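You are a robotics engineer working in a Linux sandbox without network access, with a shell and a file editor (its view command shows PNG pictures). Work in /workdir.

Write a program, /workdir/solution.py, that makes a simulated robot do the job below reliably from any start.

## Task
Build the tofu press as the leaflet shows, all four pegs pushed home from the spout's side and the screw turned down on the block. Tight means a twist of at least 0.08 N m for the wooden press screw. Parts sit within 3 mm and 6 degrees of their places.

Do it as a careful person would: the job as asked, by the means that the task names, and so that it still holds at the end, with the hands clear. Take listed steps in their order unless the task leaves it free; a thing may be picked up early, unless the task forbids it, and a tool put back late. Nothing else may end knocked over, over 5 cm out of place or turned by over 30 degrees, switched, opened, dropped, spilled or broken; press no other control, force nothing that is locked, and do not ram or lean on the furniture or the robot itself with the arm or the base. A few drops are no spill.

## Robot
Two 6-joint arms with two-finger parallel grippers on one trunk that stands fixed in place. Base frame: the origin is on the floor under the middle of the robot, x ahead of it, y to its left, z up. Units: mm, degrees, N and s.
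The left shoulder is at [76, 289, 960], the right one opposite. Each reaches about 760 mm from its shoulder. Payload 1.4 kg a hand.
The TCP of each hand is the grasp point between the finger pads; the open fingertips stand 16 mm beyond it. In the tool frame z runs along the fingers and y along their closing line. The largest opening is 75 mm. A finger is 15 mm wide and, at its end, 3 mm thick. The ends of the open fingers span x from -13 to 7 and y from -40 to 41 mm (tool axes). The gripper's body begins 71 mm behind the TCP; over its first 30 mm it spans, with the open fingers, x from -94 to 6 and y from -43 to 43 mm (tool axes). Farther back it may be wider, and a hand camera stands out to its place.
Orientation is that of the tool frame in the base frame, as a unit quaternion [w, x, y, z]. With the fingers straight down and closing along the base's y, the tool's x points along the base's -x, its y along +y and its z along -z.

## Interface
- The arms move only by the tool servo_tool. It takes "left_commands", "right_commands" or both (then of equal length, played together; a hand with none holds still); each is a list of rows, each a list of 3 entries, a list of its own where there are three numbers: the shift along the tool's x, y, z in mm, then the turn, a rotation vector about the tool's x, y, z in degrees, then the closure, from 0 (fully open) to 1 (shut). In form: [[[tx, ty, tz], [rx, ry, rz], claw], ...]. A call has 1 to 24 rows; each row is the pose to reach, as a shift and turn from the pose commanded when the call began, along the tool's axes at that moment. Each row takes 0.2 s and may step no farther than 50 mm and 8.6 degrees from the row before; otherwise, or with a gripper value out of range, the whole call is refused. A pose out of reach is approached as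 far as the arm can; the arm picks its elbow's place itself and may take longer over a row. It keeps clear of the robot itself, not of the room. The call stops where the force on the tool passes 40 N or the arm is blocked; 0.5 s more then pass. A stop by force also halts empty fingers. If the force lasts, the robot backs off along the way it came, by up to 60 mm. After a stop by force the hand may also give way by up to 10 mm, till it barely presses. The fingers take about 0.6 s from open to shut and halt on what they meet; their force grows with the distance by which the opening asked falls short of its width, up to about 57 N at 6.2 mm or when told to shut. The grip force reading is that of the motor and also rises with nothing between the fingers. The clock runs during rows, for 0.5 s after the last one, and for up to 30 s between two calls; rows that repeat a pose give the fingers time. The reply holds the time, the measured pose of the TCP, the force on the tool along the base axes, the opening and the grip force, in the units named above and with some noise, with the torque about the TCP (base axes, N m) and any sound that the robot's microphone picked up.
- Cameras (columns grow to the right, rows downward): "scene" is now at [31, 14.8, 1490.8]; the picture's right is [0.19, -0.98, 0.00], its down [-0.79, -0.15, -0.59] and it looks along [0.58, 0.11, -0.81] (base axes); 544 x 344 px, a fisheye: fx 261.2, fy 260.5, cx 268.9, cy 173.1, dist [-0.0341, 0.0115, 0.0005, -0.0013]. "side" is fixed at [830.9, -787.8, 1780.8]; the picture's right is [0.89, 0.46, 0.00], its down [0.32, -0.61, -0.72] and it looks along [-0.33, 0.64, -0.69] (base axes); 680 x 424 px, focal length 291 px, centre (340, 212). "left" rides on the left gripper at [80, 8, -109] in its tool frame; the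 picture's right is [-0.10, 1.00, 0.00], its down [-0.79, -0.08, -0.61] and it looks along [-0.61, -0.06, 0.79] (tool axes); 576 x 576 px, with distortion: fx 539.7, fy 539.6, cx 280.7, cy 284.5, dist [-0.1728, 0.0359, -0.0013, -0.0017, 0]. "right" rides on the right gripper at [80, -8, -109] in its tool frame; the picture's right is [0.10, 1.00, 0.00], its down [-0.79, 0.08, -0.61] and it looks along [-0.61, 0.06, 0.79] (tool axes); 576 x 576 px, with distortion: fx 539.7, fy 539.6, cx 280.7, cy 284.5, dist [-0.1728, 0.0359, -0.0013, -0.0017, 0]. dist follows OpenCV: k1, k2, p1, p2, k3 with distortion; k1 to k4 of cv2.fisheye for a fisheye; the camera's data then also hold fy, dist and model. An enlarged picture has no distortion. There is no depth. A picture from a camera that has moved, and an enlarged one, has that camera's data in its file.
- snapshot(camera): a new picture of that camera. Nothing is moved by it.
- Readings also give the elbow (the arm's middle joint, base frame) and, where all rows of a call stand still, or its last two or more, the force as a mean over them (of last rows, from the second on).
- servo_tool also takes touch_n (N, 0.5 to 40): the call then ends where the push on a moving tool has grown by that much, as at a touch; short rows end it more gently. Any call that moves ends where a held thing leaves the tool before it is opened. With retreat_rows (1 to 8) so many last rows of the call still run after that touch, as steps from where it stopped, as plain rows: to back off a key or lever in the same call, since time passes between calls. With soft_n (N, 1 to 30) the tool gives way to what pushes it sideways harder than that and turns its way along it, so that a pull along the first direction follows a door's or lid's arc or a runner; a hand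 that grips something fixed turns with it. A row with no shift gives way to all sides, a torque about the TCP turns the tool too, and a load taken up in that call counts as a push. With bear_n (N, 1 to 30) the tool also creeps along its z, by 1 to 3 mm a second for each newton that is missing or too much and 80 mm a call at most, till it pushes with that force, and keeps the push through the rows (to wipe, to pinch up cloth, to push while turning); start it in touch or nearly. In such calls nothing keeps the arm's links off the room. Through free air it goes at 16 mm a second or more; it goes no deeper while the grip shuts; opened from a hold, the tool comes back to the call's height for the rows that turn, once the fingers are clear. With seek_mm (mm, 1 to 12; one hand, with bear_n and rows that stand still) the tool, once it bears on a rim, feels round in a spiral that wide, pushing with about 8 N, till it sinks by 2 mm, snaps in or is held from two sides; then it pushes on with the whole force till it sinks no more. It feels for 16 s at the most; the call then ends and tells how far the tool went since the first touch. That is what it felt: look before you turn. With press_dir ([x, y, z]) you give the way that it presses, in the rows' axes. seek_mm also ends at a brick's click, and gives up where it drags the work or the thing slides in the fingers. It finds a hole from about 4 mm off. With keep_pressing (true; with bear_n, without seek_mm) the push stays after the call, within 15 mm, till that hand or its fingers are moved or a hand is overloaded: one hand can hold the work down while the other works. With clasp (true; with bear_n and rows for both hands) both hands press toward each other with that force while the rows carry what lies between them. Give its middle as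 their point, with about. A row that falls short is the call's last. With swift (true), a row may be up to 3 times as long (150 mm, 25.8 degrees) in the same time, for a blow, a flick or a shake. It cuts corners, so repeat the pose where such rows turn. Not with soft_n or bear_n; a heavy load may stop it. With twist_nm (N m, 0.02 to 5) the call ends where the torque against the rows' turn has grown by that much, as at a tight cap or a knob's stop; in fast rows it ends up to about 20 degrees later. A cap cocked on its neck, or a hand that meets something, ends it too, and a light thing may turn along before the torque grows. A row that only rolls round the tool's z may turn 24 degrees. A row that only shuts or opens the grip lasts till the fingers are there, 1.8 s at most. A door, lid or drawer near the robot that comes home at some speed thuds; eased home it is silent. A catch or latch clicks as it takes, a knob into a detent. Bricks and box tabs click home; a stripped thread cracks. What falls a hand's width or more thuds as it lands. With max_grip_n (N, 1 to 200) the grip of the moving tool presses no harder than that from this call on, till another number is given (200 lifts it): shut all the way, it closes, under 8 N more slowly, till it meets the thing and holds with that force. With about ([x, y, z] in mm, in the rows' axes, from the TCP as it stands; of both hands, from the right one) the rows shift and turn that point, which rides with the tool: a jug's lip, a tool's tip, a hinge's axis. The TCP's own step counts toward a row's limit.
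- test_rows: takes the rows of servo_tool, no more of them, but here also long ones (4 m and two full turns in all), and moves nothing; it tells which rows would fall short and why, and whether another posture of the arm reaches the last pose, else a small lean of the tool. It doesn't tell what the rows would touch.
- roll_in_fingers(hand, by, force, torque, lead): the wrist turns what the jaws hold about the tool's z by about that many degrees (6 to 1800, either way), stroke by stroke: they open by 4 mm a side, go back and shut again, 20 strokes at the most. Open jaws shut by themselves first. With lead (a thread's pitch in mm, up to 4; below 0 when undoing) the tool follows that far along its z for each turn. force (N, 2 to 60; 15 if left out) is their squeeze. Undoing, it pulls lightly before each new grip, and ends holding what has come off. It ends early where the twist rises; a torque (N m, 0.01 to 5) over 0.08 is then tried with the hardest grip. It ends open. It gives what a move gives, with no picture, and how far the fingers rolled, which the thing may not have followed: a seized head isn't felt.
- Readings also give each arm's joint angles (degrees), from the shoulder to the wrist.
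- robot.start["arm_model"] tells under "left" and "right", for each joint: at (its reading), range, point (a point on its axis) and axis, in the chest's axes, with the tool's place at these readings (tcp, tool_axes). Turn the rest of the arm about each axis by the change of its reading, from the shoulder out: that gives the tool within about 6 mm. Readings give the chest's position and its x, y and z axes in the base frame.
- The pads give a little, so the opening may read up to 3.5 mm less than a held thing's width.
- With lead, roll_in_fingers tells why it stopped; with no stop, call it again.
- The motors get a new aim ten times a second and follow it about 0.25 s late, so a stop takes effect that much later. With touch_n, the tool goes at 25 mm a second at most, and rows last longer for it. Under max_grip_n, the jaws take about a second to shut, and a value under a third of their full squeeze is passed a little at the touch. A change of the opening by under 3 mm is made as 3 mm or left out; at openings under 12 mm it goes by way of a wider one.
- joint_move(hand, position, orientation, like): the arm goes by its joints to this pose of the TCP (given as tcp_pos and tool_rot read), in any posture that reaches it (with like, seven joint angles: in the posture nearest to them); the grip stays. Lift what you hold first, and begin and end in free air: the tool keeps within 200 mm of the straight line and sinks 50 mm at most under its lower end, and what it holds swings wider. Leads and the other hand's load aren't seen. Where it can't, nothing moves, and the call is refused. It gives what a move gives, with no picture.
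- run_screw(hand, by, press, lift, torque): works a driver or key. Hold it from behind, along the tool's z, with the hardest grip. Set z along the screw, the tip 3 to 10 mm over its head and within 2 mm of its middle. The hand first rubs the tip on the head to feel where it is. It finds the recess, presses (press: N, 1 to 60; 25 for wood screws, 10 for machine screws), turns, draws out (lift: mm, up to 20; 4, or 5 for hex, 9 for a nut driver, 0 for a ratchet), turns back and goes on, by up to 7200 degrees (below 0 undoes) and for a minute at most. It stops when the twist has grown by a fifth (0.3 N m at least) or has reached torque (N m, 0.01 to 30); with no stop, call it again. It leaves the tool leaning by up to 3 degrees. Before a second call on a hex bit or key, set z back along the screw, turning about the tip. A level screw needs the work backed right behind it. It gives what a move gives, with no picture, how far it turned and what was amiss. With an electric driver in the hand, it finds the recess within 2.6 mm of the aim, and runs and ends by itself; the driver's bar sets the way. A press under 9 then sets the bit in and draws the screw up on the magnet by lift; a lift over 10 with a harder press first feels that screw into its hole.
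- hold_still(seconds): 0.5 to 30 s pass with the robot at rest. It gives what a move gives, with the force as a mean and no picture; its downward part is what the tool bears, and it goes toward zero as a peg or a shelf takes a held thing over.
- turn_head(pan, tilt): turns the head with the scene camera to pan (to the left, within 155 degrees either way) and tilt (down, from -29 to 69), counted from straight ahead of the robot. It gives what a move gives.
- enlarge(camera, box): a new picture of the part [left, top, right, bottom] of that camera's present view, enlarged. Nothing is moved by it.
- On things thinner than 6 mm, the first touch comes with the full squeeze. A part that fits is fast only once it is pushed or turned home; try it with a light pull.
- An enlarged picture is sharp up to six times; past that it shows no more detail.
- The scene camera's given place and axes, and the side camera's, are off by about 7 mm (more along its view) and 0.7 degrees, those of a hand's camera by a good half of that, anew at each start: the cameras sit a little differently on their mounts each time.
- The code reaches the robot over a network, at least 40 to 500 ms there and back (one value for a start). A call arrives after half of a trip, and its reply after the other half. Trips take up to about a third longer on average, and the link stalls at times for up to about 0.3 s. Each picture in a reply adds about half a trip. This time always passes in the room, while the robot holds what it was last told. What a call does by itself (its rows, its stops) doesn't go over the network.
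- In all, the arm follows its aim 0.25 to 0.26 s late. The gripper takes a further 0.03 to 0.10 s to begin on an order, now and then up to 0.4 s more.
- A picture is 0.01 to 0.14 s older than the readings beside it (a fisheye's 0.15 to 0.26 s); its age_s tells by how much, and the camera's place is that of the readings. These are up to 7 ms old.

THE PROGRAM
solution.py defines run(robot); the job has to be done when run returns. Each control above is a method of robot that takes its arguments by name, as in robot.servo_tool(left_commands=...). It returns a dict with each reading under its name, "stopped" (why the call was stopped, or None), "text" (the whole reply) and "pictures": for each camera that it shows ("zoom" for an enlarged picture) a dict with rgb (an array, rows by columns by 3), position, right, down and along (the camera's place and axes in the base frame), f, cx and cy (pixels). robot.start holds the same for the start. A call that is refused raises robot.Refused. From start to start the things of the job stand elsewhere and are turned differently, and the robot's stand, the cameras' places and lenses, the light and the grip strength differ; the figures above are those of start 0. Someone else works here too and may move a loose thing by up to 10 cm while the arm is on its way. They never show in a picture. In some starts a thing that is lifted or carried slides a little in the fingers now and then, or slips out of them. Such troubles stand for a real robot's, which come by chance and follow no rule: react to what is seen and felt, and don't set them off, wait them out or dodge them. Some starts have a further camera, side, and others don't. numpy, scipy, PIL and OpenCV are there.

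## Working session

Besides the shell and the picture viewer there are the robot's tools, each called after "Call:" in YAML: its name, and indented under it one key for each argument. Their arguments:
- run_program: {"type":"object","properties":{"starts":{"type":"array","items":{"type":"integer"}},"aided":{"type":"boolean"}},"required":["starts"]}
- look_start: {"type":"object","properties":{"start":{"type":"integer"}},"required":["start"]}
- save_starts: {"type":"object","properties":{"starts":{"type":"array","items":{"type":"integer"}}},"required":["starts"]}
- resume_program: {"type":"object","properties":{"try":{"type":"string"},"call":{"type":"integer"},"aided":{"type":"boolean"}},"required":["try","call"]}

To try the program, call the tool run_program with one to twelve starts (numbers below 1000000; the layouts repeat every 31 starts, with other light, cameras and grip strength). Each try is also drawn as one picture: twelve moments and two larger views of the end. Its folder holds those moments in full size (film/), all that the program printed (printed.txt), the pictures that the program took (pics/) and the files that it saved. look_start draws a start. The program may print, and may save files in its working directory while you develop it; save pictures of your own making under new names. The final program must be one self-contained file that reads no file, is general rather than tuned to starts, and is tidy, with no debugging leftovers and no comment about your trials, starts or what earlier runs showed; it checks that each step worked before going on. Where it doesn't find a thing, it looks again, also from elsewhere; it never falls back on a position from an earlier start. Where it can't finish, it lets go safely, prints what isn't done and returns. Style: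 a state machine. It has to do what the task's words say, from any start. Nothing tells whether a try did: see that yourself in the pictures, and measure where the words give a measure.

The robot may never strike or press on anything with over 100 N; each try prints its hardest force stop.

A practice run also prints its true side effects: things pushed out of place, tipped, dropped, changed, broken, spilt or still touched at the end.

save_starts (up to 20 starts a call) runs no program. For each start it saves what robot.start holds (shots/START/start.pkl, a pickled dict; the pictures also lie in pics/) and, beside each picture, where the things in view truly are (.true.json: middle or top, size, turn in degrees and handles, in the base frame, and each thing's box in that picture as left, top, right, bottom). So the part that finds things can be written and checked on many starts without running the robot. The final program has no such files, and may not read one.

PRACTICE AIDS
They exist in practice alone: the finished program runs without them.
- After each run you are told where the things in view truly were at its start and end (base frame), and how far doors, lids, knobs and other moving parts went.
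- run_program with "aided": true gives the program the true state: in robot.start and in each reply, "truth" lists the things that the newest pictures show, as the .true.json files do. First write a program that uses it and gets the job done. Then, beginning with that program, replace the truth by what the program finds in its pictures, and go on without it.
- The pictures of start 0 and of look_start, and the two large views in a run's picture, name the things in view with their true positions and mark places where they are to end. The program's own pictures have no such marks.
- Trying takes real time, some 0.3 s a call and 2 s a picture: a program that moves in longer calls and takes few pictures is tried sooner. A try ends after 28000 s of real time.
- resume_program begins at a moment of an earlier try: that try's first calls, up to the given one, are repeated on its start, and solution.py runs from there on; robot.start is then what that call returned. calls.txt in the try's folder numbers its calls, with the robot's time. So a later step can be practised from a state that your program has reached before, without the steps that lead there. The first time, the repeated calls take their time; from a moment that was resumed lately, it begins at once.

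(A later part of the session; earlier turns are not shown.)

```bash
cd /workdir && cat src/40_arm.py src/50_survey.py
```

```text
# ---------------------------------------------------------------- the arms

def about(axis, degrees):
    """Rotation matrices about one of the axes, for any array of angles."""
    angle = np.radians(degrees)
    R = np.zeros(np.shape(angle) + (3, 3))
    a, b = (axis + 1) % 3, (axis + 2) % 3
    R[..., axis, axis] = 1
    R[..., a, a] = R[..., b, b] = np.cos(angle)
    R[..., b, a], R[..., a, b] = np.sin(angle), -np.sin(angle)
    return R


def frames(p, R):
    T = np.zeros(np.broadcast_shapes(np.shape(p)[:-1], np.shape(R)[:-2]) + (4, 4))
    T[..., :3, :3], T[..., :3, 3], T[..., 3, 3] = R, p, 1
    return T


class Linkage:
    """Kinematics of one arm, from its first joint; all methods but the Jacobian take arrays of postures or poses."""
    LIMITS = np.array([[-148, 173], [-88, 118], [13.76, 175], [-88, 88], [2, 178], [-118, 118]])
    LINKS, SHOULDER, KINK, TCP = vec(264, 252.24, 74), 20.0, 13.76, vec(44, 0, 166.3)

    def __init__(self, side):
        self.side = side

    def points(self, q):
        """Shoulder, elbow, and both wrist joints."""
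        slopes = np.radians(np.cumsum(q[..., 1:4], -1) - vec(0, self.KINK, 0))
        out, up = (np.cumsum(np.insert(self.LINKS * f(slopes), 0, 0, -1), -1) for f in (np.sin, np.cos))
        out, bearing = out + self.SHOULDER, np.radians(self.side * q[..., :1])
        return np.stack([out * np.cos(bearing), out * np.sin(bearing), up], -1)

    def forward(self, q):
        R = (about(2, self.side * q[..., 0]) @ about(1, q[..., 1:4].sum(-1))
             @ about(0, self.side * (q[..., 4] - 90)) @ about(2, self.side * q[..., 5]))
        return frames(self.points(q)[..., 3, :] + R @ self.TCP, R)

    def solve(self, T):
        """Joint angles for tool poses, and the room (degrees, or mm of reach) that they leave."""
        wrist = T[..., :3, 3] - T[..., :3, :3] @ self.TCP
        bearing = np.degrees(np.arctan2(wrist[..., 1], wrist[..., 0]))
        R = about(2, -bearing) @ T[..., :3, :3]
        roll = -np.degrees(np.arcsin(np.clip(R[..., 1, 2], -1, 1)))
        pitch = (np.degrees(np.arctan2(R[..., 0, 2], R[..., 2, 2])) + 30) % 360 - 30
        R = about(0, -roll) @ about(1, -pitch) @ R
        spin = np.degrees(np.arctan2(R[..., 1, 0], R[..., 0, 0]))
        upper, fore, last = self.LINKS
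        out = np.hypot(wrist[..., 0], wrist[..., 1]) - self.SHOULDER - last * np.sin(np.radians(pitch))
        up = wrist[..., 2] - last * np.cos(np.radians(pitch))
        span = np.hypot(out, up)
        bend = np.arccos(np.clip((span ** 2 - upper ** 2 - fore ** 2) / (2 * upper * fore), -1, 1))
        lift = np.degrees(np.arctan2(out, up) - np.arctan2(fore * np.sin(bend), upper + fore * np.cos(bend)))
        elbow = np.degrees(bend) + self.KINK
        q = np.stack([self.side * bearing, lift, elbow, pitch - lift - elbow, 90 + self.side * roll, self.side * spin], -1)
        return q, np.minimum(upper + fore - span, self.room(q) + 99 * (span > upper + fore))

    def room(self, q):
        return np.minimum(q - self.LIMITS[:, 0], self.LIMITS[:, 1] - q).min(-1)

    def jacobian(self, q, origin):
        """Motion (mm, radians) about an origin for a degree of each joint."""
        plane = about(2, self.side * q[0])
        roll = plane @ about(1, q[1:4].sum())[:, 0]
        axes = np.radians([self.side * EZ, plane[:, 1], plane[:, 1], plane[:, 1], self.side * roll,
                           self.side * self.forward(q)[:3, 2]])
        pivots = np.vstack([0 * EZ, self.points(q)[[0, 1, 2, 3, 3]]])
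        return np.vstack([np.cross(axes, origin - pivots).T, axes.T])


class Joints(Node):
    """The tool's frame on an arm; its six uncertain numbers are what the joints' readings are off by."""

    def __init__(self, belief, linkage, stand):
        super().__init__(belief, "joints", np.eye(4), stand)
        self.linkage, self.q, self.offset = linkage, np.zeros(6), np.zeros(6)

    def twist(self, origin):
        stand = self.parent.world()
        return np.kron(np.eye(2), stand[:3, :3]) @ self.linkage.jacobian(self.q + self.offset, carry(inverse(stand), origin))

    def nudge(self, step):
        self.state = self.offset + step

    @property
    def state(self):
        return self.offset

    @state.setter
    def state(self, offset):
        self.offset, self.pose = offset, self.linkage.forward(self.q + offset)


class Trouble(Exception):
    """Something did not go as planned; the state machine takes stock and goes on from there."""


class Arm:
    """An arm with its hand and camera. Poses are true ones; postures are in terms of the readings."""
    FRICTION = vec(0.38, 0.75, 0.55, 0.38, 0.4, 0.36)
    PLAY = vec(0.14, 0, 0, 0, 0.03, 0.04)
    STIFFNESS = vec(1.4, 1.4, 1.4, 0.175, 0.175, 0.175)
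    OFFSETS = vec(0.15, 0.7, 0.35, 2.5, 1.4, 2.5)
    WOBBLE = vec(0.6, 0.7, 0.5, 0.08, 0.08, 0.08)
    OPEN = 75.0

    def __init__(self, world, name, side):
        start, belief = world.robot.start, world.belief
        self.world, self.name, self.side = world, name, side
        self.linkage, self.root = Linkage(side), vec(*start["chest position"]) + vec(60, -300 * side, 0)
        self.stand = Node(belief, "stand", frame(self.root, turn((0, -0.6, 0))))
        self.joints = Joints(belief, self.linkage, self.stand)
        self.hand = Node(belief, name, np.eye(4), self.joints)
        self.mount = inverse(self._tool(start)) @ camera_pose(start["pictures"][name])
        self.eye = Node(belief, name, self.mount.copy(), self.hand)
        self.fingers = [Fixture(shape, self.hand) for shape in FINGERS]
        self.limbs = [Fixture(LIMB, self.stand) for _ in range(2)]
        self.covers = self.fingers + self.limbs + [Fixture(PALM, self.hand), Fixture(CUFF, self.hand)]
        self.stand.loosen([9, 4, 3, 0.35, 0.4, 0.45])
        self.joints.loosen(self.OFFSETS)
        self.hand.loosen(self.WOBBLE)
        self.eye.loosen([4, 2.5, 4.5, 0.3, 0.3, 0.3])
        self.play, self.bias, self.friction = np.zeros(6), np.zeros(6), self.FRICTION.copy()
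        self.raw, self.claw, self.held, self.load, self.span = None, 0.0, None, 0.0, 0.0
        self.read(start)
        self.aim = self.raw
        self.parking = self.linkage.solve(frame(vec(170, -230 * side, 50), np.diag([-1.0, 1, -1])))[0]

    def _tool(self, reply):
        w, x, y, z = reply[self.name + "_tool_rot"]
        return frame(reply[self.name + "_tcp_pos"], Rotation.from_quat([x, y, z, w]).as_matrix())

    @property
    def q(self):
        return self.joints.q

    @property
    def pose(self):
        return self.hand.world()

    def read(self, reply):
        self.width = reply[self.name + "_gripper_width"]
        for finger, side in zip(self.fingers, BOTH):
            finger.pose = frame((0, side * self.width / 2, 0))
        self.note(self._tool(reply))

    def note(self, tool):
        """Take in a reading of the tool's pose; a move makes the true pose a little less certain."""
        raw = self.linkage.solve(shifted(tool, -self.root))[0]
        step = raw - (raw if self.raw is None else self.raw)
        self.raw, self.play = raw, np.clip(self.play - step, -self.PLAY, self.PLAY)
        self.joints.q = raw + self.play
        self.joints.nudge(0)
        travel = np.abs(step).max()
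        self.hand.fade(np.exp(-0.25 * min(travel, 1.0) - travel / 15), self.WOBBLE)
        self.joints.loosen(0.015 * np.sqrt(np.abs(step)))
        points = self.linkage.points(self.q)
        for limb, a, b in zip(self.limbs, points, points[1:]):
            along = unit(b - a)
            across = unit(np.cross(EZ, points[2]))
            limb.pose = frame(a, np.c_[np.cross(across, along), across, along])

    def solve(self, T):
        """Postures for true tool poses, and the room that they leave."""
        q, room = self.linkage.solve(inverse(self.stand.pose) @ T @ inverse(self.hand.pose))
        q = q - self.joints.offset
        return q, np.minimum(room, self.linkage.room(q))

    def forward(self, q):
        return self.stand.pose @ self.linkage.forward(q + self.joints.offset) @ self.hand.pose

    def give(self, q, force, point):
        """By how much the soft joints yield when a point of the tool exerts a force."""
        rows = self.linkage.jacobian(q, carry(self.linkage.forward(q), point))[:3]
        return np.degrees(force @ rows) / 1000 / self.STIFFNESS

    def spaced(self, start, path, shift, rot):
        """The path with points put in, so that no step is longer than this."""
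        out = []
        for q in path:
            poses = self.linkage.forward(np.linspace(start, q, 9))
            moved = np.linalg.norm(np.diff(poses[:, :3, 3], axis=0), axis=1).max()
            spun = np.linalg.norm(turn_of(poses[1:, :3, :3] @ poses[:-1, :3, :3].transpose(0, 2, 1)), axis=1).max()
            count = int(max(8 * moved / shift, 8 * spun / rot, np.abs(q - start).max() / (1.5 * rot)) + 1)
            out += list(np.linspace(start, q, count + 1)[1:])
            start = q
        return out

    def send(self, aims, **options):
        """Play joint aims, with the claw as it is set."""
        aims = self.spaced(self.aim, aims, 46, 8)
        while aims:
            chunk, aims = aims[:24], aims[24:]
            poses = inverse(self.linkage.forward(self.aim)) @ self.linkage.forward(np.array(chunk))
            rows = [[T[:3, 3].tolist(), turn_of(T).tolist(), self.claw] for T in poses]
            reply = self.world.servo(**{self.name + "_commands": rows}, **options)
            if reply["stopped"] or "out of reach" in reply["text"]:
                self.aim = self.raw
                raise Trouble(f"the {self.name} arm was stopped: {reply['stopped'] or 'out of reach'}")
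            self.aim = chunk[-1]

    def follow(self, path, push=None, free=True):
        """Run through postures, aiming ahead by the joints' friction and by what bears the load.

        A push is a force and the point of the tool that is to exert it; it builds up over the first rows.
        After a move through free air, what the joints missed by is learnt.
        """
        aims, way, last = [], np.zeros(6), self.q
        for k, q in enumerate(path):
            moving = np.abs(q - last) > 0.04
            way, last = np.where(moving, np.sign(q - last), way), np.where(moving, q, last)
            aim = q + self.bias
            if self.held:
                aim = aim + self.give(q, self.load * EZ, carry(self.held.pose, self.held.kind.centre))
            lead = self.friction * way
            if push:
                extra = self.give(q, *push) * min((k + 1) / 2, 1)
                aim, lead = aim + extra, np.where(np.abs(extra) > 0.5, self.friction * np.sign(extra), lead)
            aims.append(aim + lead)
        aims.append(aims[-1] if push else aim)
        self.send(np.clip(aims, self.linkage.LIMITS[:, 0] + vec(1, 1, 5, 1, 1, 1), self.linkage.LIMITS[:, 1] - 1))
        if free:
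            missed = np.clip(path[-1] - self.q, -0.8, 0.8)
            self.bias = np.clip(self.bias + 0.35 * missed, -2.5, 2.5)
            self.friction = np.clip(self.friction + 0.08 * missed * way, 0.6 * self.FRICTION, 1.5 * self.FRICTION)

    def glide(self, poses, pace=8.0, **how):
        """Move the tool along straight lines through poses, by about so many mm a row."""
        stations, last = [], self.pose
        for T in poses:
            shift, rot = gap(last, T)
            count = int(max(length(shift), 1.5 * length(rot)) / pace + 1)
            stations += [between(last, T, (k + 1) / count) for k in range(count)]
            last = T
        path, room = self.solve(np.array(stations))
        if room[len(room) // 2:].min() < -3:
            raise Trouble(f"the {self.name} arm does not reach")
        self.follow(path, **how)

    def settle(self, T, within, tries=4, points=None):
        """Correct until the tool, or some points that ride with it, are this near to a pose."""
        points = vec(0, 0, 10)[None] if points is None else points
        for k in range(tries + 1):
            if (np.abs(carry(T, points) - carry(self.pose, points)) < within).all():
                return True
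            if k < tries:
                self.glide([T], 4)
        return False

    def jaws(self, opening, force=200):
        """Set the fingers' opening; at zero they shut on what is between them."""
        self.claw = float(np.clip(1 - opening / self.OPEN, 0, 1))
        self.send([self.aim], max_grip_n=force)

    def ease(self):
        """Stop pushing: aim at where the arm is."""
        self.send([self.q + self.bias] * 2)


# ---------------------------------------------------------------- finding things on the table

class Survey:
    """The head's pictures, joined into a plan view of the table, in which parts are searched by colour and outline."""
    NEAR, FAR, HALF = 170, 790, 760
    HUES = {"pale": (53, 90), "honey": (52, 68), "brown": (30, 51), "red": (2, 32)}

    def __init__(self, world, tiles):
        self.world = world
        at, down = np.array(tiles[0]["position"], float), np.c_[-EY, -EX, -EZ]
        f = at[2] - world.table.pose[2, 3]
        view = dict(f=f, cx=self.HALF - at[1], cy=self.FAR - at[0])
        size = (2 * self.HALF, self.FAR - self.NEAR)
        total, weights = 0, 0
        for tile in tiles:
            warp = self._lens(view) @ down.T @ camera_pose(tile)[:3, :3] @ np.linalg.inv(self._lens(tile))
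            rows, columns = (np.minimum(np.arange(n), np.arange(n)[::-1]) / n for n in tile["rgb"].shape[:2])
            weight = (np.minimum.outer(rows, columns) * tile["f"] / 500).astype(np.float32) ** 4
            weight = cv2.warpPerspective(weight, warp, size)[..., None]
            total, weights = total + weight * cv2.warpPerspective(tile["rgb"], warp, size), weights + weight
        eye = world.plan_eye
        eye.pose = inverse(camera_pose(tiles[0])) @ frame(at, down)
        self.picture = Picture(dict(view, rgb=total / (weights + 1e-12)), eye)
        self._colours()

    @staticmethod
    def _lens(data):
        return np.array([[data["f"], 0, data["cx"] - 0.5], [0, data["f"], data["cy"] - 0.5], [0, 0, 1]])

    def _colours(self):
        """Maps of how well each spot has each of the kit's tints, judged against the bare table."""
        small = cv2.resize(self.picture.rgb, None, fx=1 / 3, fy=1 / 3, interpolation=cv2.INTER_AREA) + 4
        hue = np.log(small[..., :2] / small[..., 1:])
        middle = (slice(40, -50), slice(60, -60))
        grey = (np.abs(hue[middle]).max(2) < 0.15) & (small[middle][..., 1] > np.median(small[middle][..., 1]))
        hue -= np.median(hue[middle][grey], 0)
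        light = small[..., 1] / np.median(small[middle][grey][:, 1])
        bare = (np.linalg.norm(hue, axis=2) < 0.045) & (light > 0.6) & (light < 1.15)
        _, labels, stats, _ = cv2.connectedComponentsWithStats(cv2.erode(np.uint8(bare), np.ones((3, 3))))
        patches = np.isin(labels, 1 + np.flatnonzero(stats[1:, 4] > 0.15 * stats[1:, 4].max()))
        self.top = cv2.fillConvexPoly(np.zeros(bare.shape, np.uint8), cv2.convexHull(cv2.findNonZero(np.uint8(patches))), 1)
        angle, strength = np.degrees(np.arctan2(hue[..., 1], hue[..., 0])), np.linalg.norm(hue, axis=2)
        wood = np.clip((strength - 0.1) / 0.08, 0, 1) * (0.35 + 0.65 * self.top)
        self.tints = {name: wood * np.clip(1 + np.minimum(angle - lo, hi - angle) / 5, 0, 1)
                      for name, (lo, hi) in self.HUES.items()}
        self.tints["red"] = np.maximum(self.tints["red"], (light < 0.4) * (angle < 45) * (hue[..., 0] > 0.08) * self.top)
        self.tints["green"] = np.clip((hue[..., 1] - hue[..., 0] - 0.04) / 0.05, 0, 1) * (hue[..., 0] < 0.02)

    def ground(self, cells, height=0.0):
        """Points at a height over the table that cells (column, row) of the shrunk maps show."""
        picture, eye = self.picture, self.picture.eye.world()
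        rays = np.c_[(3 * cells + 1 - picture.centre) / picture.f, np.ones(len(cells))] @ eye[:3, :3].T
        return eye[:3, 3] + rays * (self.world.table.pose[2, 3] + height - eye[2, 3]) / rays[:, 2:]

    def front(self):
        """Slope and offset of the table's front edge, as x against y."""
        columns = np.flatnonzero(self.top.any(0))
        columns = columns[len(columns) // 4:-len(columns) // 4]
        edge = self.ground(np.c_[columns, len(self.top) - self.top[::-1, columns].argmax(0)])
        return np.polyfit(edge[:, 1], edge[:, 0], 1)

    def outline(self):
        """The corners of the table's top, as far as it is in view."""
        return self.ground(cv2.convexHull(cv2.findNonZero(self.top))[:, 0])[:, :2].astype(np.float32)

    def _area(self, body):
        mask = np.zeros(self.top.shape, np.uint8)
        for lo, hi in body.shape.hull:
            corners = carry(body.world(), np.array(list(itertools.product(*zip(lo - 1.5, hi + 1.5)))))
            cells = np.round((self.picture.project(corners)[0] - 1) / 3).astype(np.int32)
            cv2.fillConvexPoly(mask, cv2.convexHull(cells), 1)
        return mask

    def _unexplained(self, part):
        """The map of a part's tint, faded where known things account for it."""
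        tint = self.tints[part.shape.tint]
        for body in self.world.known() + [self.world.leaflet] * self.world.base.known:
            if body.shape.tint != "green":
                tint = tint * (1 - self._area(body) * {"paper": 1, "honey": 0.8}.get(body.shape.tint, 0.6))
        return tint.astype(np.float32)

    def _spots(self, part, tint):
        """Where a part's middle may be: on a grid, near its tint and over the table."""
        _, width, size = np.sort(part.shape.hi - part.shape.lo) / 3
        near, around = (cv2.blur(tint * self.top, (int(span),) * 2) for span in (min(width, 60), size))
        cells = np.argwhere((near > 0.22) & (around * size > 0.2 * width))[:, ::-1]
        cells = cells[(cells % (1 if width < 10 else 2) == 0).all(1)]
        return cells[cells[:, 0] > self.top.shape[1] / 2] if part.name == "right tray" else (
            cells[cells[:, 0] < self.top.shape[1] / 2] if part.name == "left tray" else cells)

    def _matches(self, part, tint, R, spots):
        """How well the part, resting in this attitude, fits the picture at each of some spots near each other."""
        T = part.kind.resting(R, spots.mean(0))
        rows = part.shape.outline(carry(inverse(T), self.picture.eye.world()[:3, 3]))
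        rows = rows[::len(rows) // 150 + 1]
        outward = rows[:, 6:9] + rows[:, 9:12]
        seen = ~part.shape.hides(carry(inverse(T), self.picture.eye.world()[:3, 3]), rows[:, :3] + 0.25 * outward)
        rows, outward = rows[seen], outward[seen]
        pixel, depth = self.picture.project(carry(T, rows[:, :3]))
        along, out = (self.picture.project(carry(T, rows[:, :3] + 0.1 * v))[0] - pixel for v in (rows[:, 3:6], outward))
        normal = unit(np.c_[-along[:, 1], along[:, 0]])
        normal *= np.sign((normal * out).sum(1, keepdims=True))
        layer = np.round(np.arctan2(normal[:, 1], normal[:, 0]) * 8 / np.pi).astype(int) % 8
        slides = self.picture.project(spots)[0] - self.picture.project(spots.mean(0))[0]
        cells = np.float32((pixel + slides[:, None] * (depth.max() / depth)[:, None] + 0.5) / 3)
        maps, score = self.picture.oriented(), 0
        for image, step, weight, plane in ((maps, 0, 1.2, layer), (tint, -1, 0.7, 0), (tint, 1.6, -0.35 * rows[:, 12], 0)):
            x, y = np.moveaxis((cells + np.float32(step * normal)).astype(np.int32), -1, 0)
            flat = (plane * tint.shape[0] + np.clip(y, 0, tint.shape[0] - 1)) * tint.shape[1] + np.clip(x, 0, tint.shape[1] - 1)
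            score = score + (image.ravel()[flat] * weight).mean(1)
        return score

    def _guesses(self, part, attitudes, count):
        tint = self._unexplained(part)
        cells, found = self._spots(part, tint), []
        patch = (cells // (70, 110)) @ (1, 100)
        for group in (cells[patch == key] for key in np.unique(patch)):
            for R in attitudes:
                spots = self.ground(group, np.ptp(part.shape.corners @ R[2]) / 2 + 5)
                spots[:, 2] = self.world.level(spots, part)
                scores = self._matches(part, tint, R, spots)
                found += [(scores[k], R, spots[k]) for k in np.argsort(-scores)[:6]]
        found.sort(key=lambda entry: -entry[0])
        guesses = []
        for _, R, spot in found[:300]:
            T = part.kind.resting(R, spot)
            twins = T @ part.kind.turns
            if all(np.abs(carry(other, part.shape.corners) - part.shape.corners @ twins[:, :3, :3].transpose(0, 2, 1)
                          - twins[:, None, :3, 3]).max((1, 2)).min() > 14 for other in guesses) and self.world.overlap(part, T) < 5:
                guesses.append(T)
                if len(guesses) == count:
                    break
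        return guesses

    def worth(self, part, others):
        """How well the picture bears out a part where it is believed to be, from 0 to 1."""
        marks = Marks(self.picture, [part], others)
        if len(marks.point) < 8:
            return 0.0
        offsets, likely = self.picture.edges_near(marks, 4)
        edges = (likely * np.exp(-0.5 * (offsets / 1.3) ** 2)).max(1)
        inside = (marks.pixel - 3 * marks.normal - 1) / 3
        tint = sample(self.tints[part.shape.tint].astype(np.float32), inside[:, :1], inside[:, 1:])[:, 0]
        return float((edges * (0.15 + 0.85 * tint)).sum() / (len(edges) + 4))

    def _settle(self, part, guess, others):
        self.world.lay(part, guess, 4, 5)
        fit = Fit(self.world.belief, self.picture, [part], others)
        fit.refine([5, 3.5, 2.2, 1.5])
        fit.keep()

    def _tried(self, part, attitudes, count):
        belief, others, tried = self.world.belief, self.world.known(), []
        before = belief.save()
        for guess in self._guesses(part, attitudes, count):
            self._settle(part, guess, others)
            tried.append((self.worth(part, others) * (self.world.overlap(part, part.world()) < 4), part.world()))
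            belief.restore(before)
        return tried

    def find(self, part):
        """Look for a part, first as it usually lies and then in any attitude; if it is found, it becomes known."""
        kind = part.kind
        usual = [R for R in kind.attitudes if R[2] @ kind.attitudes[0][2] > 0.9]
        tried = self._tried(part, usual, 4)
        if max([0] + [worth for worth, _ in tried]) < (0.45 if part.shape.tint == "green" else 0.66):
            tried += self._tried(part, kind.attitudes, 10)
        worth, pose = max(tried, key=lambda entry: entry[0], default=(0, None))
        if worth > 0.36:
            self._settle(part, pose, self.world.known())
            part.known = True
```

```bash
cd /workdir && cat src/55_world.py src/80_machine.py
```

```text
# ---------------------------------------------------------------- the robot's picture of the room

class Part(Node):
    """One thing of the kit. It rests on the table, rides in a hand or sits in the press, as its parent tells."""

    def __init__(self, belief, kind, table):
        super().__init__(belief, kind.name, np.eye(4), table, kind.shape)
        self.kind, self.known, self.step, self.twin = kind, False, None, np.eye(4)

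    @property
    def middle(self):
        return carry(self.world(), self.kind.centre)

    @property
    def carried(self):
        return self.parent.name in ("left", "right")

    def shake(self, doubt):
        """Add doubt, with turns about the part's middle, or about the pinch that holds it."""
        self.loosen(doubt, np.zeros(3) if self.carried else carry(self.pose, self.kind.centre))


class World:
    COUNTS = {"long board": 2, "end board": 2, "upright": 2, "peg": 4}

    def __init__(self, robot):
        self.robot, self.belief = robot, Belief()
        self.table = Node(self.belief, "table", frame((0, 0, 740)))
        self.table.loosen([0, 0, 12, 0, 0, 0])
        self.head = Node(self.belief, "head", np.eye(4))
        self.plan_eye = Node(self.belief, "plan", np.eye(4), self.head)
        self.parts = [Part(self.belief, kind, self.table) for kind in KINDS for _ in range(self.COUNTS.get(kind.name, 1))]
        self.trays, self.base = self.parts[:2], self.parts[2]
        self.leaflet = Fixture(leaflet_room(0), self.table)
        self.arms = [Arm(self, "left", -1), Arm(self, "right", 1)]
        self.edge, self.top = vec(0, 0), None
        self.sizes = {name: data["rgb"].shape[1::-1] for name, data in robot.start["pictures"].items()}
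        self.lens = {key: robot.start["pictures"]["scene"][key] for key in ("f", "cx", "cy", "dist")}
        self.rng = np.random.default_rng(0)

    def servo(self, **arguments):
        reply = self.robot.servo_tool(**arguments)
        for arm in self.arms:
            arm.read(reply)
        return reply

    def known(self):
        return [part for part in self.parts if part.known]

    def obstacles(self, part=None):
        return [body for body in self.known() if body is not part and not body.carried] + [self.leaflet]

    def holder(self, step):
        """The part that sits in a step's place, if any."""
        return next((part for part in self.parts if part.step is step), None)

    def host(self, step):
        return next(part for part in self.parts if part.name == step.on)

    def seat(self, step, host=None):
        """Where a step's part belongs, given where the parts that take it truly sit."""
        place, hosts = step.place, [(self.holder(other), other, point) for other, point in step.hosts]
        if hosts and all(part for part, _, _ in hosts):
            ideal = np.array([point for _, _, point in hosts])
            real = np.array([carry(part.pose @ inverse(part.twin) @ inverse(other.place), point) for part, other, point in hosts])
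            yaw = (heading(real[-1] - real[0]) - heading(ideal[-1] - ideal[0]) + 180) % 360 - 180
            place = shifted(turned(place, yaw * EZ), (real - ideal).mean(0) * (1 - np.abs(step.way)))
        return (self.host(step).world() if host is None else host) @ place

    def left(self, part):
        """How far a part that has entered its place is from home."""
        return -(inverse(self.seat(part.step)) @ part.world())[:3, 3] @ part.step.way

    def level(self, spots, part=None):
        """Height of what a thing would rest on at some spots: the table, a tray or the base's plate."""
        heights = np.full(len(spots), self.table.pose[2, 3])
        for body, half, top in [(tray, (165, 132.5), 7) for tray in self.trays] + [(self.base, (85, 155), 26)]:
            if body.known and body is not part and part not in self.parts[:3]:
                heights += top * (np.abs(carry(inverse(body.world()), spots)[:, :2]) < half).all(1)
        return heights

    def lay(self, part, pose, shift, rot):
        """Take it that a part rests about here, on whatever lies under its middle."""
        spot = carry(pose, part.kind.centre)
        corners = self.level(carry(pose, part.shape.corners), part)
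        spot[2] = self.level(spot[None], part)[0]
        up = np.abs(pose[2, :3]).argmax()
        R = turn(np.degrees(np.cross(pose[:3, up] * np.sign(pose[2, up]), EZ))) @ pose[:3, :3]
        loose = 1 if np.ptp(corners) < 1 and part.name not in ("peg", "screw") else 8 if np.ptp(corners) < 1 else 25
        pose = part.kind.resting(R, spot)
        part.put(pose, [shift, shift, 0.1 * loose, 0.12 * loose, 0.12 * loose, rot], self.table,
                 carry(inverse(self.table.pose) @ pose, part.kind.centre))

    def overlap(self, part, pose):
        """How deep a part in this pose would reach into the other parts."""
        balls = carry(pose, part.kind.balls[:, :3])[None], part.kind.balls[:, 3]
        return -self.clearance(*balls, [body for body in self.known() if part not in body.chain() and body not in self.trays])[0]

    def clearance(self, centres, radii, bodies, enough=20.0):
        """For each of some sets of balls, its distance from the nearest of the bodies."""
        points = centres.reshape(-1, 3)
        radii = np.broadcast_to(radii, centres.shape[:2]).ravel()
        best = np.full(len(points), enough)
        lo, hi = points.min(0) - radii.max() - enough, points.max(0) + radii.max() + enough
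        for body in bodies:
            T = body.world()
            corners = carry(T, body.shape.corners)
            if (corners.min(0) < hi).all() and (corners.max(0) > lo).all():
                local = carry(inverse(T), points)
                near = np.flatnonzero(np.maximum(body.shape.lo - local, local - body.shape.hi).max(1) < radii + enough)
                best[near] = np.minimum(best[near], body.shape.distance(local[near]) - radii[near])
        return best.reshape(len(centres), -1).min(1)

    def study(self, tiles):
        """Check the known parts against the head's pictures, and search them for the others."""
        survey = Survey(self, tiles)
        for _ in range(2):
            for part in self.parts:
                if part.known and part.parent is self.table and part not in self.trays:
                    part.known = survey.worth(part, [body for body in self.known() if body is not part]) > 0.5 + 0.15 * (part.shape.tint != "red")
                if not part.known:
                    survey.find(part)
                if part is self.base and self.top is None:
                    rear = np.mean([tray.pose[0, 3] for tray in self.trays]) + 178
                    self.leaflet = Fixture(leaflet_room(rear - self.base.pose[0, 3]), self.table, frame(self.base.pose[:3, 3]))
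        fit = Fit(self.belief, survey.picture, self.known())
        fit.refine([2.5, 1.5])
        fit.keep()
        self.edge, self.top = survey.front(), survey.outline()

    def aim_head(self):
        self.robot.turn_head(pan=0, tilt=52)
        self.head.put(camera_pose(self.robot.snapshot(camera="scene")["pictures"]["scene"]), [7, 7, 9, 0.7, 0.7, 0.7])

    def head_picture(self, point, half):
        """A part of the head's view about a point, reaching so many of its pixels to each side."""
        local, lens = carry(inverse(self.head.pose), point), self.lens
        angle = np.arctan2(length(local[:2]), local[2])
        pixel = vec(lens["cx"], lens["cy"]) + lens["f"] * angle * (1 + lens["dist"][0] * angle ** 2) * unit(local[:2])
        x, y = np.clip(pixel, half, vec(*self.sizes["scene"]) - half).astype(int).tolist()
        return self.robot.enlarge(camera="scene", box=[x - half, y - half, x + half, y + half])["pictures"]["zoom"]

    def survey(self):
        self.study([self.head_picture(vec(440, y, self.table.pose[2, 3]), 74) for y in (-480, -160, 160, 480)])

    def picture(self, arm, focus):
        if arm is None:
            return Picture(self.head_picture(focus, 45), self.head)
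        data = self.robot.enlarge(camera=arm.name, box=[0, 0, *self.sizes[arm.name]])["pictures"]["zoom"]
        arm.note(camera_pose(data) @ inverse(arm.mount))
        return Picture(data, arm.eye)

    def _fitted(self, picture, bodies, covers, singles, tries):
        """The best of some fits of the belief to a picture; the belief is left in that fit's state."""
        before, best = self.belief.save(), None
        for attempt in range(tries):
            self.belief.restore(before)
            fit = Fit(self.belief, picture, bodies, covers)
            if attempt > 1:
                fit.jump(self.rng)
            if attempt != 1:
                for group in [[body for body in bodies if body not in singles]] + [[body] for body in singles if body in bodies]:
                    fit.search(group)
            fit.refine([12, 8, 5, 3.5, 2.2, 1.5] if attempt > 1 or fit.spread > 25 else [6, 4, 2.5, 1.5])
            if best is None or fit.merit(singles) > best[0].merit(singles):
                best = fit, self.belief.save()
            if best[0].merit(singles) > 0.58:
                break
        self.belief.restore(best[1])
        return best[0]

    def look(self, arm=None, focus=None, watch=(), fingers=False, tries=3):
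        """Take a picture with a hand or the head and learn from it. Watched parts may have shifted a little.

        Returns, for each body that should show, whether the picture bears it out.
        """
        picture = self.picture(arm, focus)
        covers = [cover for other in self.arms for cover in other.covers if other is not arm or cover in arm.covers[:2]]
        if fingers:
            fit = self._fitted(picture, arm.fingers, [], [], tries)
            if fit.total() > 0.4:
                fit.keep()
        singles = [part for part in self.known() if part in watch or part.carried]
        bodies, before = self.known(), self.belief.save()
        fit = self._fitted(picture, bodies, covers, singles, tries)
        verdict = {body: fit.score[body] > 0.36 for body in fit.count if fit.count[body] >= 10}
        if not all(verdict.values()):
            doubtful = [body for body in verdict if not verdict[body]]
            self.belief.restore(before)
            fit = self._fitted(picture, [body for body in bodies if body not in doubtful], covers + doubtful, singles, 2)
        if fit.total() > 0.42:
            fit.keep()
            return verdict
        self.belief.restore(before)
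        return dict.fromkeys(verdict, False)


# ---------------------------------------------------------------- the state machine

class Job:
    """Each state is a method that does its part and names the next state."""
    MOST_TROUBLES = 14

    def __init__(self, robot):
        self.world = World(robot)
        self.hands = Hands(self.world)
        self.planner = self.hands.planner
        self.state, self.troubles = "start", 0
        self.move = self.step = None
        self.tight = False

    def run(self):
        while self.state:
            self.advance()

    def advance(self):
        try:
            self.state = getattr(self, self.state)()
        except (Trouble, self.world.robot.Refused) as trouble:
            print(f"{self.state}: {trouble}")
            self.troubles += 1
            self.state = None if self.state == "finish" else "recover" if self.troubles < self.MOST_TROUBLES else "finish"

    def start(self):
        for arm in self.world.arms:
            self.hands.park(arm)
        self.world.aim_head()
        self.world.survey()
        return "calibrate"

    def calibrate(self):
        """Learn how each camera sits on its hand and how the joints are off, by looking at the fingers and the kit."""
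        world = self.world
        x, y, z = world.base.middle
        for arm in world.arms:
            for out, yaw, tilt, opening in ((60, 0, 0, 75), (40, 45, 15, 25), (-110, -35, 25, 50)):
                R = turn(yaw * arm.side * EZ) @ turn(-tilt * EY) @ DOWN
                arm.claw = 1 - opening / arm.OPEN
                self.hands.go(arm, frame((min(x - 170, 400), y - arm.side * (170 + out), z + 150), R))
                world.look(arm, fingers=True, tries=8)
        return "choose"

    def choose(self):
        """Plan the next move: clear the base's lane, draw the base near, or take the leaflet's next step."""
        world, planner = self.world, self.planner
        if self.proud():
            return "push_home"
        berth = planner.berth()
        if berth is not None:
            blockers = planner.blockers(berth)
            if not blockers:
                self.move, self.step = planner.haul(berth), None
                return self.chosen(world.base)
            part = blockers[0]
            step = next(step for step in STEPS if step.kind is part.kind and not world.holder(step))
            self.move, self.step = planner.toward(part, step, berth)
            return self.chosen(part)
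        step = next((step for step in STEPS if not world.holder(step)), None)
        if step is None:
            return "tighten"
        parts = [part for part in world.known() if part.kind is step.kind and part.parent is not world.base]
        if not parts:
            raise Trouble(f"no {step.kind.name} is found")
        for part in sorted(parts, key=lambda part: part.middle[0]):
            self.move, self.step = planner.toward(part, step)
            if self.move:
                return "fetch"
        return self.chosen(min(parts, key=lambda part: part.middle[0]))

    def proud(self):
        return [part for part in self.world.parts if part.name == "peg" and part.step and self.world.left(part) > 1.2]

    def push_home(self):
        peg = self.proud()[0]
        self.hands.push_home(peg)
        if peg in self.proud():
            raise Trouble("the peg does not go home")
        return "choose"

    def chosen(self, part):
        if self.move:
            return "fetch"
        self.move = self.planner.hook(part)
        if self.move is None:
            raise Trouble(f"the {part.name} is out of reach")
        return "rake"

    def rake(self):
        self.hands.rake(*self.move)
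        return "choose"

    def fetch(self):
        self.hands.take(self.move)
        if self.move.part is self.world.base:
            return "drag"
        self.hands.lift(self.move.arm)
        return "fit" if self.step else "lay_down"

    def drag(self):
        self.hands.drag(self.move)
        return "choose"

    def lay_down(self):
        self.hands.lay_down(self.move)
        return "choose"

    def fit(self):
        Fitting(self.hands, self.move, self.step).run()
        return "choose"

    def tighten(self):
        return "finish"

    def recover(self):
        """Get the hands clear and take stock."""
        for arm in self.world.arms:
            if arm.held and arm.width < arm.span - 2.5:
                arm.held.known, arm.held.parent, arm.held = False, self.world.table, None
            if arm.held:
                return "finish"
            self.hands.park(arm)
        self.world.survey()
        return "choose"

    def finish(self):
        for arm in self.world.arms:
            self.hands.park(arm)
        missing = [step.kind.name for step in STEPS if not self.world.holder(step)]
        if missing or not self.tight:
            print("Not done:", ", ".join([f"{name} not fitted" for name in missing] + ["screw not tight"] * (not self.tight)))


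def run(robot):
    Job(robot).run()
```

```bash
cd /workdir && cat src/60_plan.py
```

```text
# ---------------------------------------------------------------- the leaflet's steps

class Step:
    """One part's place in the press, and how it gets there.

    It enters so many mm (depth) before its seat. With a lean (degrees toward x and toward y), one corner goes
    in first, well inside the opening (inset), and is then led to the walls. Hosts are (earlier step, point):
    the place follows where those parts truly are at these points. Gates are depths at which it meets more edges.
    """

    def __init__(self, kind, at, depth, corner=(0, 0), lean=(0, 0), inset=(0, 0), hosts=(), gates=(), way=-EZ, on="base"):
        self.kind, self.place, self.depth, self.way, self.on = KIND[kind], frame(at), depth, way, on
        self.corner, self.lean, self.inset, self.hosts, self.gates = vec(*corner), vec(*lean), vec(*inset), hosts, gates
        self.signs = list(itertools.product(*[BOTH if angle else (1,) for angle in lean]))
        self.turns = frames(np.zeros(3), about(2, np.arange(0, 360, 20))) if kind == "screw" else self.kind.turns
        self.tip, self.shorts = (vec(70, 0, 0), (0, 12, depth - 22)) if kind == "peg" else (vec(0, 0, 0), (0,))

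    def pose(self, left, signs=(1, 1), inset=0.0, lean=0.0):
        """The part's pose relative to its seat with so many mm left to go, and these shares of inset and lean."""
        toward_x, toward_y = lean * self.lean * signs
        T = turned(np.eye(4), (-toward_y, toward_x, 0), np.append(self.corner * signs, 0))
        return shifted(T, np.append(-inset * self.inset * signs, 0) - left * self.way)

    def hover(self, signs, height=4.0):
        return self.pose(self.depth + height, signs, 1, 1)

    def entry(self, signs):
        """The poses from the hover to where the part is caught in the opening."""
        if not self.lean.any():
            return [self.pose(self.depth - 6)]
        return [self.pose(self.depth - down, signs, inset, lean) for down, inset, lean in
                ((2, 1, 1), (4, -0.8, 1), (5, -0.8, 0.55), (6.5, -0.7, 0.15), (7.5, 0, 0))]


def leaflet():
    steps = [Step("long board", (x, 0, 18), 8, (6, 95), (14, 1.5), (3, 2.5)) for x in (GROOVE_X, -GROOVE_X)]
    sides = steps[:2]
    steps += [Step("end board", (0, y, 26), 60, (70, 6), (0, 12), (0, 3), gates=(30,),
                   hosts=[(side, vec(side.place[0, 3], y, 70)) for side in sides]) for y in (-SLOT_Y, SLOT_Y)]
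    steps += [Step(kind, (0, 0, z), 86 - z, (39, 64), (7, 4), (3, 3)) for kind, z in (("grate", 26), ("lid", 42))]
    steps += [Step("block", (0, 0, 92), 9, hosts=[(steps[-1], vec(0, 0, 96))])]
    posts = [Step("upright", (0, y, 18), 41, (10, 17), (10, 7), (3, 3)) for y in (SOCKET_Y, -SOCKET_Y)]
    steps += posts + [Step("peg", (-40.7, y, 43), 50, gates=(39, 19), way=EX) for y in (-SOCKET_Y, SOCKET_Y)]
    beam = Step("beam", (0, 0, 127), 49, (10.7, 136.7), (10, 0), (-3, 0),
                hosts=[(post, vec(0, post.place[1, 3], 176)) for post in posts])
    steps += [beam] + [Step("peg", (-41, post.place[1, 3], 154), 39, way=EX,
                            hosts=[(post, vec(0, post.place[1, 3], 154))]) for post in posts[::-1]]
    return steps + [Step("screw", (0, 0, 143), 6, hosts=[(beam, vec(0, 0, 149))])]


STEPS = leaflet()
HOLDER = Step("screw", (-107, -87.4, 7), 19.3, on="left tray")


# ---------------------------------------------------------------- choosing grips and ways

Move = collections.namedtuple("Move", "cost arm part grip width start end signs short", defaults=[0])
Ends = collections.namedtuple("Ends", "costs routes twins")
DOWN = np.diag([-1.0, 1, -1])


class Planner:
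    """Finds an arm and a grip that suit both where a part lies and where it is to go."""
    STANDOFF, LIFT, RAKE = 42.0, 24.0, 48.0

    def __init__(self, world):
        self.world = world

    def free(self, poses, balls, bodies, enough=8.0):
        """Distance of balls that ride with each of some poses from the bodies and the table."""
        centres = balls[:, :3] @ poses[:, :3, :3].transpose(0, 2, 1) + poses[:, None, :3, 3]
        above = centres[..., 2] - self.world.table.pose[2, 3]
        before = np.polyval(self.world.edge, centres[..., 1]) - 20 - centres[..., 0]
        table = np.where(before > 0, np.hypot(before, np.maximum(above, 0)), above) - balls[:, 3]
        return np.minimum(table.min(1), self.world.clearance(centres, balls[:, 3], bodies, enough))

    def rate(self, arm, part, rest, routes, local, widths):
        """Drawback, by route, twin and grip, of holding a part at rest and along a route of poses."""
        poses = rest @ local
        stations = [poses, poses @ frame((0, 0, -self.STANDOFF))] + [T @ local for route in routes for T in route]
        stations = np.array(stations)
        q, room = arm.solve(stations)
        tilt = np.degrees(np.arccos(-np.clip(stations[..., 2, 2], -1, 1)))
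        costs = 0.2 * np.maximum(18 - room, 0) + 0.04 * np.maximum(tilt - 45, 0) + 0.1 * np.maximum(q[..., 0] - 55, 0)
        costs[(room < 5) | (tilt > 85) | (q[..., 0] > 88)] = np.inf
        owners = np.repeat(np.arange(len(routes)), [len(route) for route in routes])
        alive = np.isfinite(costs[:2].max(0)) & np.any([np.isfinite(costs[2:][owners == k].max(0)) for k in range(len(routes))], 0)
        bodies = self.world.obstacles(part)
        for index, station in enumerate(stations):
            for width in np.unique(widths):
                chosen = alive & (widths == width) & np.isfinite(costs[index])
                if chosen.any():
                    free = self.free(station[chosen], hand_balls(width + 7 * (index < 2)), bodies)
                    costs[index][chosen] += np.where(free < 0.8, np.inf, 0.5 * np.maximum(5 - free, 0))
            if index < 2:
                alive &= np.isfinite(costs[index])
        costs[:, ~alive] = np.inf
        return np.array([np.vstack([costs[:2], costs[2:][owners == k]]).max(0) for k in range(len(routes))])

    def ends(self, part, rest, routes, turns, wanted=None):
        """For each arm and grip: the least drawback, and the route and twin that have it."""
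        grips, widths, _ = part.kind.grips
        costs, choices = np.full((2, len(grips)), np.inf), np.zeros((2, len(grips), 2), int)
        for k, arm in enumerate(self.world.arms):
            chosen = np.arange(len(grips)) if wanted is None else np.flatnonzero(wanted[k])
            if len(chosen):
                rated = self.rate(arm, part, rest, routes, turns[:, None] @ grips[chosen], widths[chosen])
                flat = rated.reshape(-1, len(chosen))
                costs[k, chosen], choices[k, chosen] = flat.min(0), np.transpose(np.unravel_index(flat.argmin(0), rated.shape[:2]))
        return Ends(costs, choices[..., 0], turns[choices[..., 1]])

    def resting(self, part, pose, wanted=None):
        return self.ends(part, pose, [[shifted(pose, self.LIFT * EZ)]], part.kind.turns, wanted)

    def seated(self, part, step, seat, wanted=None, short=0):
        routes = [[seat @ step.hover(signs, 14), seat @ step.entry(signs)[0]] for signs in step.signs]
        return self.ends(part, seat @ step.pose(short), routes, step.turns, wanted)

    def _best(self, part, first, last, end=np.eye(4), signs=(None,)):
        grips, widths, drawbacks = part.kind.grips
        total = first.costs + last.costs + drawbacks
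        k, g = np.unravel_index(total.argmin(), total.shape)
        if np.isinf(total[k, g]):
            return None
        return Move(total[k, g], self.world.arms[k], part, grips[g], widths[g], first.twins[k, g],
                    end @ last.twins[k, g], signs[last.routes[k, g]])

    def direct(self, part, step, seat, first):
        """A move straight into a seat, if there is one. A peg may be left short of it, to be pushed home."""
        moves = {short: self._best(part, first, self.seated(part, step, seat, np.isfinite(first.costs), short), signs=step.signs)
                 for short in step.shorts}
        moves = [move._replace(cost=move.cost + 0.12 * short, short=short) for short, move in moves.items() if move]
        return min(moves, key=lambda move: move.cost, default=None)

    def poke(self, peg):
        """The arm, and the tool's pose in the frame of a peg's seat, whose shut fingertips push the peg home."""
        seat, bodies, options = self.world.seat(peg.step), self.world.obstacles(peg), []
        angles = np.array(list(itertools.product(range(-45, 46, 15), (-24, -12, 0, 12, 24), (50, 60, 70, 80))))
        R = about(0, angles[:, 0]) @ about(2, angles[:, 1]) @ about(1, -angles[:, 2]) @ DOWN
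        local = frames(-R @ vec(-4, 0, 16), R)
        stations = np.array([seat @ frame((-back, 0, 0)) @ local for back in (0, 30, 55)])
        free = np.min([self.free(poses, hand_balls(0), bodies) for poses in stations], 0)
        for arm in self.world.arms:
            room = arm.solve(stations)[1].min(0)
            costs = 0.2 * np.maximum(22 - room, 0) + np.maximum(6 - free, 0) + np.abs(angles - (0, 0, 72)) @ (0.01, 0.05, 0.08)
            options += [(cost, arm, pose) for cost, pose, ok in zip(costs, local, (room > 4) & (free > 1)) if ok]
        if not options:
            raise Trouble("the peg is out of reach")
        return min(options, key=lambda option: option[0])[1:]

    def spots(self, part, R, lane, margin):
        """Some free places at which a part could be laid in this attitude, the handiest first."""
        world, kind = self.world, part.kind
        spots = np.array([(x, y, 0.0) for x in range(260, 640, 12) for y in range(-700, 701, 12)])
        reach = np.abs((kind.shape.corners - kind.centre) @ R.T).max(0)[:2] + margin
        grid = np.array([(x, y, 0) for x in np.linspace(-reach[0], reach[0], int(reach[0] / 5))
                         for y in np.linspace(-reach[1], reach[1], int(reach[1] / 5))])
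        grid = grid[kind.shape.distance((grid + 3 * EZ - np.ptp(kind.shape.corners @ R[2]) / 2 * EZ) @ R + kind.centre) < margin + 2]
        spots = spots[[cv2.pointPolygonTest(world.top, (x, y), True) > reach.max() for x, y, _ in spots]]
        spots = spots[(spots[:, 1] + reach[1] < lane[0]) | (spots[:, 1] - reach[1] > lane[1]) | (spots[:, 0] - reach[0] > lane[2])]
        ranges = np.min([np.linalg.norm(spots[:, :2] - arm.root[:2], axis=1) for arm in world.arms], 0)
        noise = world.rng.uniform(0, 160, len(spots))
        spots = spots[np.argsort(np.abs(ranges - 360) + 0.3 * np.linalg.norm((spots - part.middle)[:, :2], axis=1) + noise)]
        spots[:, 2] = world.level(spots)
        spots = spots[np.ptp(world.level((spots[:, None] + grid).reshape(-1, 3)).reshape(len(spots), -1), axis=1) < 1]
        for height in (2.5, 12):
            if len(spots):
                spots = spots[world.clearance(spots[:, None] + grid + height * EZ, np.zeros(1), world.obstacles(part), 3) > 2]
        return spots[np.unique(np.int32(np.linspace(0, 1, 16) ** 2 * (len(spots) - 1)))] if len(spots) else spots

    def stopover(self, part, onward, lane, first):
        """A move to a free place from which one of the onward grips can take the part."""
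        wanted, found = np.isfinite(first.costs) | np.isfinite(onward), []
        attitudes = [R for R in part.kind.attitudes if part.kind.steady(R)]
        attitudes = attitudes[::len(attitudes) // 24 + 1]
        for margin in (15, 7):
            for spots in itertools.zip_longest(*[self.spots(part, R, lane, margin) for R in attitudes]):
                for pose in [part.kind.resting(R, spot) for R, spot in zip(attitudes, spots) if spot is not None]:
                    there = self.resting(part, pose, wanted)
                    move = self._best(part, first, there, pose)
                    later = (there.costs + onward + part.kind.grips[2]).min()
                    if move and np.isfinite(later):
                        found.append(move._replace(cost=move.cost + later))
                if len(found) > 5:
                    break
            if found:
                return min(found, key=lambda move: move.cost)
        return None

    def rests(self, part):
        """The part as it lies; and a standing board rocked toward the robot, as the fingers will rock it."""
        T = part.world()
        if part.name not in ("long board", "end board") or T[2, 2] < 0.9 or part.parent is not self.world.table:
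            return [T]
        axis = T[:3, 1] if part.name == "long board" else T[:3, 0]
        return [T, turned(T, -9 * axis * np.sign(axis[1]), T[:3, 3] + 7 * EZ)]

    def toward(self, part, step, berth=None):
        """The next move that brings a part nearer to its place, and the step that this move completes."""
        seat = self.world.seat(step, berth)
        for rest in self.rests(part):
            first = self.resting(part, rest)
            if np.isfinite(first.costs).any():
                move = self.direct(part, step, seat, first) if berth is None else None
                if move is None:
                    onward = self.seated(part, step, seat, None, step.shorts[-1]).costs
                    move, step = self.stopover(part, onward, self.lane(berth), first), None
                return move and move._replace(start=inverse(part.world()) @ rest @ move.start), step
        return None, None

    def lane(self, berth=None):
        """What is to stay free for the base: from y to y, and up to which x."""
        x, y = np.array([T[:2, 3] for T in (self.world.base.world(), berth) if T is not None]).T
        return y.min() - 172, y.max() + 172, x.max() + 100

    def berth(self):
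        """Where the base is to stand so that an arm reaches all of the press; None if it stands well."""
        world, now = self.world, self.world.base.world()

        def stretch(T):
            return min(length((T[:3, 3] - arm.root)[:2]) for arm in world.arms)

        poses = []
        for y in now[1, 3] + np.arange(-60, 61, 5):
            yaw = np.mean([heading(tray.world()[:3, 0]) for tray in world.trays])
            x = max(np.polyval(world.edge, y) + 80, np.clip(60 + np.sqrt(425 ** 2 - (300 - abs(y)) ** 2), 385, 435))
            poses.append(frame((x, y, now[2, 3]), turn(yaw * EZ)))
        balls = world.base.kind.balls
        free = world.clearance(np.array([carry(T, balls[:, :3]) for T in poses]), balls[:, 3], world.trays)
        costs = [5 * max(14 - room, 0) + 0.3 * abs(T[1, 3] - now[1, 3]) + max(stretch(T) - 430, 0) for T, room in zip(poses, free)]
        best = poses[np.argmin(costs)]
        good = abs(now[0, 3] - best[0, 3]) < 22 and stretch(now) < max(stretch(best), 430) + 18 and abs(gap(now, best)[1][2]) < 12
        return None if good else best

    def blockers(self, berth):
        """Loose parts in the way of the base and of the hand that draws it, the nearest to the robot first."""
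        world = self.world
        sweep = Shape("honey", add=[box(85, 155, (0, 60)), box((-135, -85), 36, (0, 60))])
        ghosts = [Fixture(sweep, world.table, inverse(world.table.pose) @ between(world.base.world(), berth, share))
                  for share in np.linspace(0, 1.08, 6)]
        loose = [part for part in world.known() if part.parent is world.table and part not in world.parts[:3]]
        return sorted((part for part in loose if world.clearance(carry(part.world(), part.kind.balls[:, :3])[None],
                                                                 part.kind.balls[:, 3], ghosts)[0] < 8),
                      key=lambda part: part.middle[0])

    def haul(self, berth):
        base = self.world.base
        route = [between(base.world(), berth, share) for share in (0.5, 1)]
        first = self.ends(base, base.world(), [route + [berth @ frame((-15, 0, 20))]], base.kind.turns)
        return self._best(base, first, first, berth)

    def hook(self, part):
        """The arm and the tool's pose with which to rake a part nearer, and by how much."""
        world, T, best = self.world, part.world(), (0, None)
        if len(self.rests(part)) > 1 or np.isfinite(self.resting(part, T).costs).any():
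            return None
        for arm, axis, tilt in itertools.product(world.arms, [a for a in range(3) if abs(T[2, a]) < 0.5], (25, 35, 45, 55)):
            toward = unit((arm.root - part.middle) * (1, 1, 0))
            inward = unit(T[:3, axis] * (1, 1, 0)) * np.sign(T[:3, axis] @ toward)
            offsets = carry(T, part.shape.corners) - part.middle
            edge = part.middle + inward * (offsets @ inward).min() + offsets[:, 2].max() * EZ
            R = turn(heading(-inward) * EZ) @ turn(-tilt * EY) @ DOWN
            pose = frame(edge - 5 * inward - R @ vec(7, 0, 16 - 11 / np.cos(np.radians(tilt))), R)
            ghost = np.array([carry(shifted(T, d * inward), part.kind.balls[:, :3]) for d in range(10, 111, 10)])
            others = [body for body in world.obstacles(part) if body not in world.trays]
            inland = (ghost[..., 0] - np.polyval(world.edge, ghost[..., 1])).min(1) > 40
            pull = 10 * np.argmin(np.append(inland & (world.clearance(ghost, part.kind.balls[:, 3], others) > 9), False))
            room = arm.solve(np.array([pose, shifted(pose, 40 * EZ), shifted(pose, pull * inward)]))[1].min()
            free = self.free(pose[None], hand_balls(self.RAKE), world.obstacles(part))[0]
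            worth = (inward @ toward) * pull * (room > 8) * (free > -2) * (1 - tilt / 200 + min(free, 5) / 20)
            if worth > max(best[0], 15):
                best = worth, (arm, part, pose, (pull + 6) * inward)
        return best[1]

    def opening(self, move, pose):
        """The opening that leaves the fingers the most room on both sides at a tool pose."""
        gaps = np.arange(3.0, 10.1)
        stations = np.array([pose @ frame((0, 0, -back)) for back in (0, 8, 16, 25)])
        bodies = self.world.obstacles(move.part) + [Fixture(move.part.shape, self.world.table, inverse(self.world.table.pose) @ pose @ inverse(move.grip))]
        free = [self.free(stations, hand_balls(move.width + 2 * g), bodies, 12).min() + 0.15 * g for g in gaps]
        return min(move.width + 2 * gaps[np.argmax(free)], Arm.OPEN)

    def _raised(self, arm, q, height):
        """The posture with the tool higher, and drawn in as far as the arm needs."""
        T = shifted(arm.forward(q), height * EZ)
        inward = unit((arm.root - T[:3, 3]) * (1, 1, 0))
        postures, room = arm.solve(np.array([shifted(T, inward * d) for d in range(0, 200, 8)]))
        return postures[np.argmax(room > 4)] if height and room.max() > 4 else q

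    def way(self, arm, goal):
        """Postures through which the arm, with what it holds, gets to a posture without touching anything."""
        balls, bodies = hand_balls(arm.width if arm.held else arm.OPEN * (1 - arm.claw)), self.world.obstacles(arm.held)
        if arm.held:
            balls = np.vstack([balls, np.c_[carry(arm.held.pose, arm.held.kind.balls[:, :3]), arm.held.kind.balls[:, 3]]])
        heights, best = (0, 35, 70, 110, 160, 220), (-np.inf, None)
        ups = [[self._raised(arm, q, h) for h in heights] for q in (arm.q, goal)]
        for i, j in sorted(itertools.product(range(len(heights)), repeat=2), key=lambda pair: sum(pair) + 0.4 * abs(pair[0] - pair[1])):
            corners = [ups[0][i]] * (i > 0) + [ups[1][j]] * (j > 0) + [goal]
            poses = arm.forward(np.array([arm.q] + arm.spaced(arm.q, corners, 18, 7)))
            free = self.free(poses, balls, bodies, 24)
            gone = np.insert(np.cumsum(np.linalg.norm(np.diff(poses[:, :3, 3], axis=0), axis=1)), 0, 0)
            needed = np.minimum(np.minimum(free[0] + 0.25 * np.maximum(gone - 30, 0), free[-1] + 0.25 * np.maximum(gone[-1] - gone - 30, 0)) - 2.5, 20)
            margin = (free - needed).min()
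            if margin > best[0]:
                best = margin, corners
            if margin >= 0:
                break
        return best[1]
```

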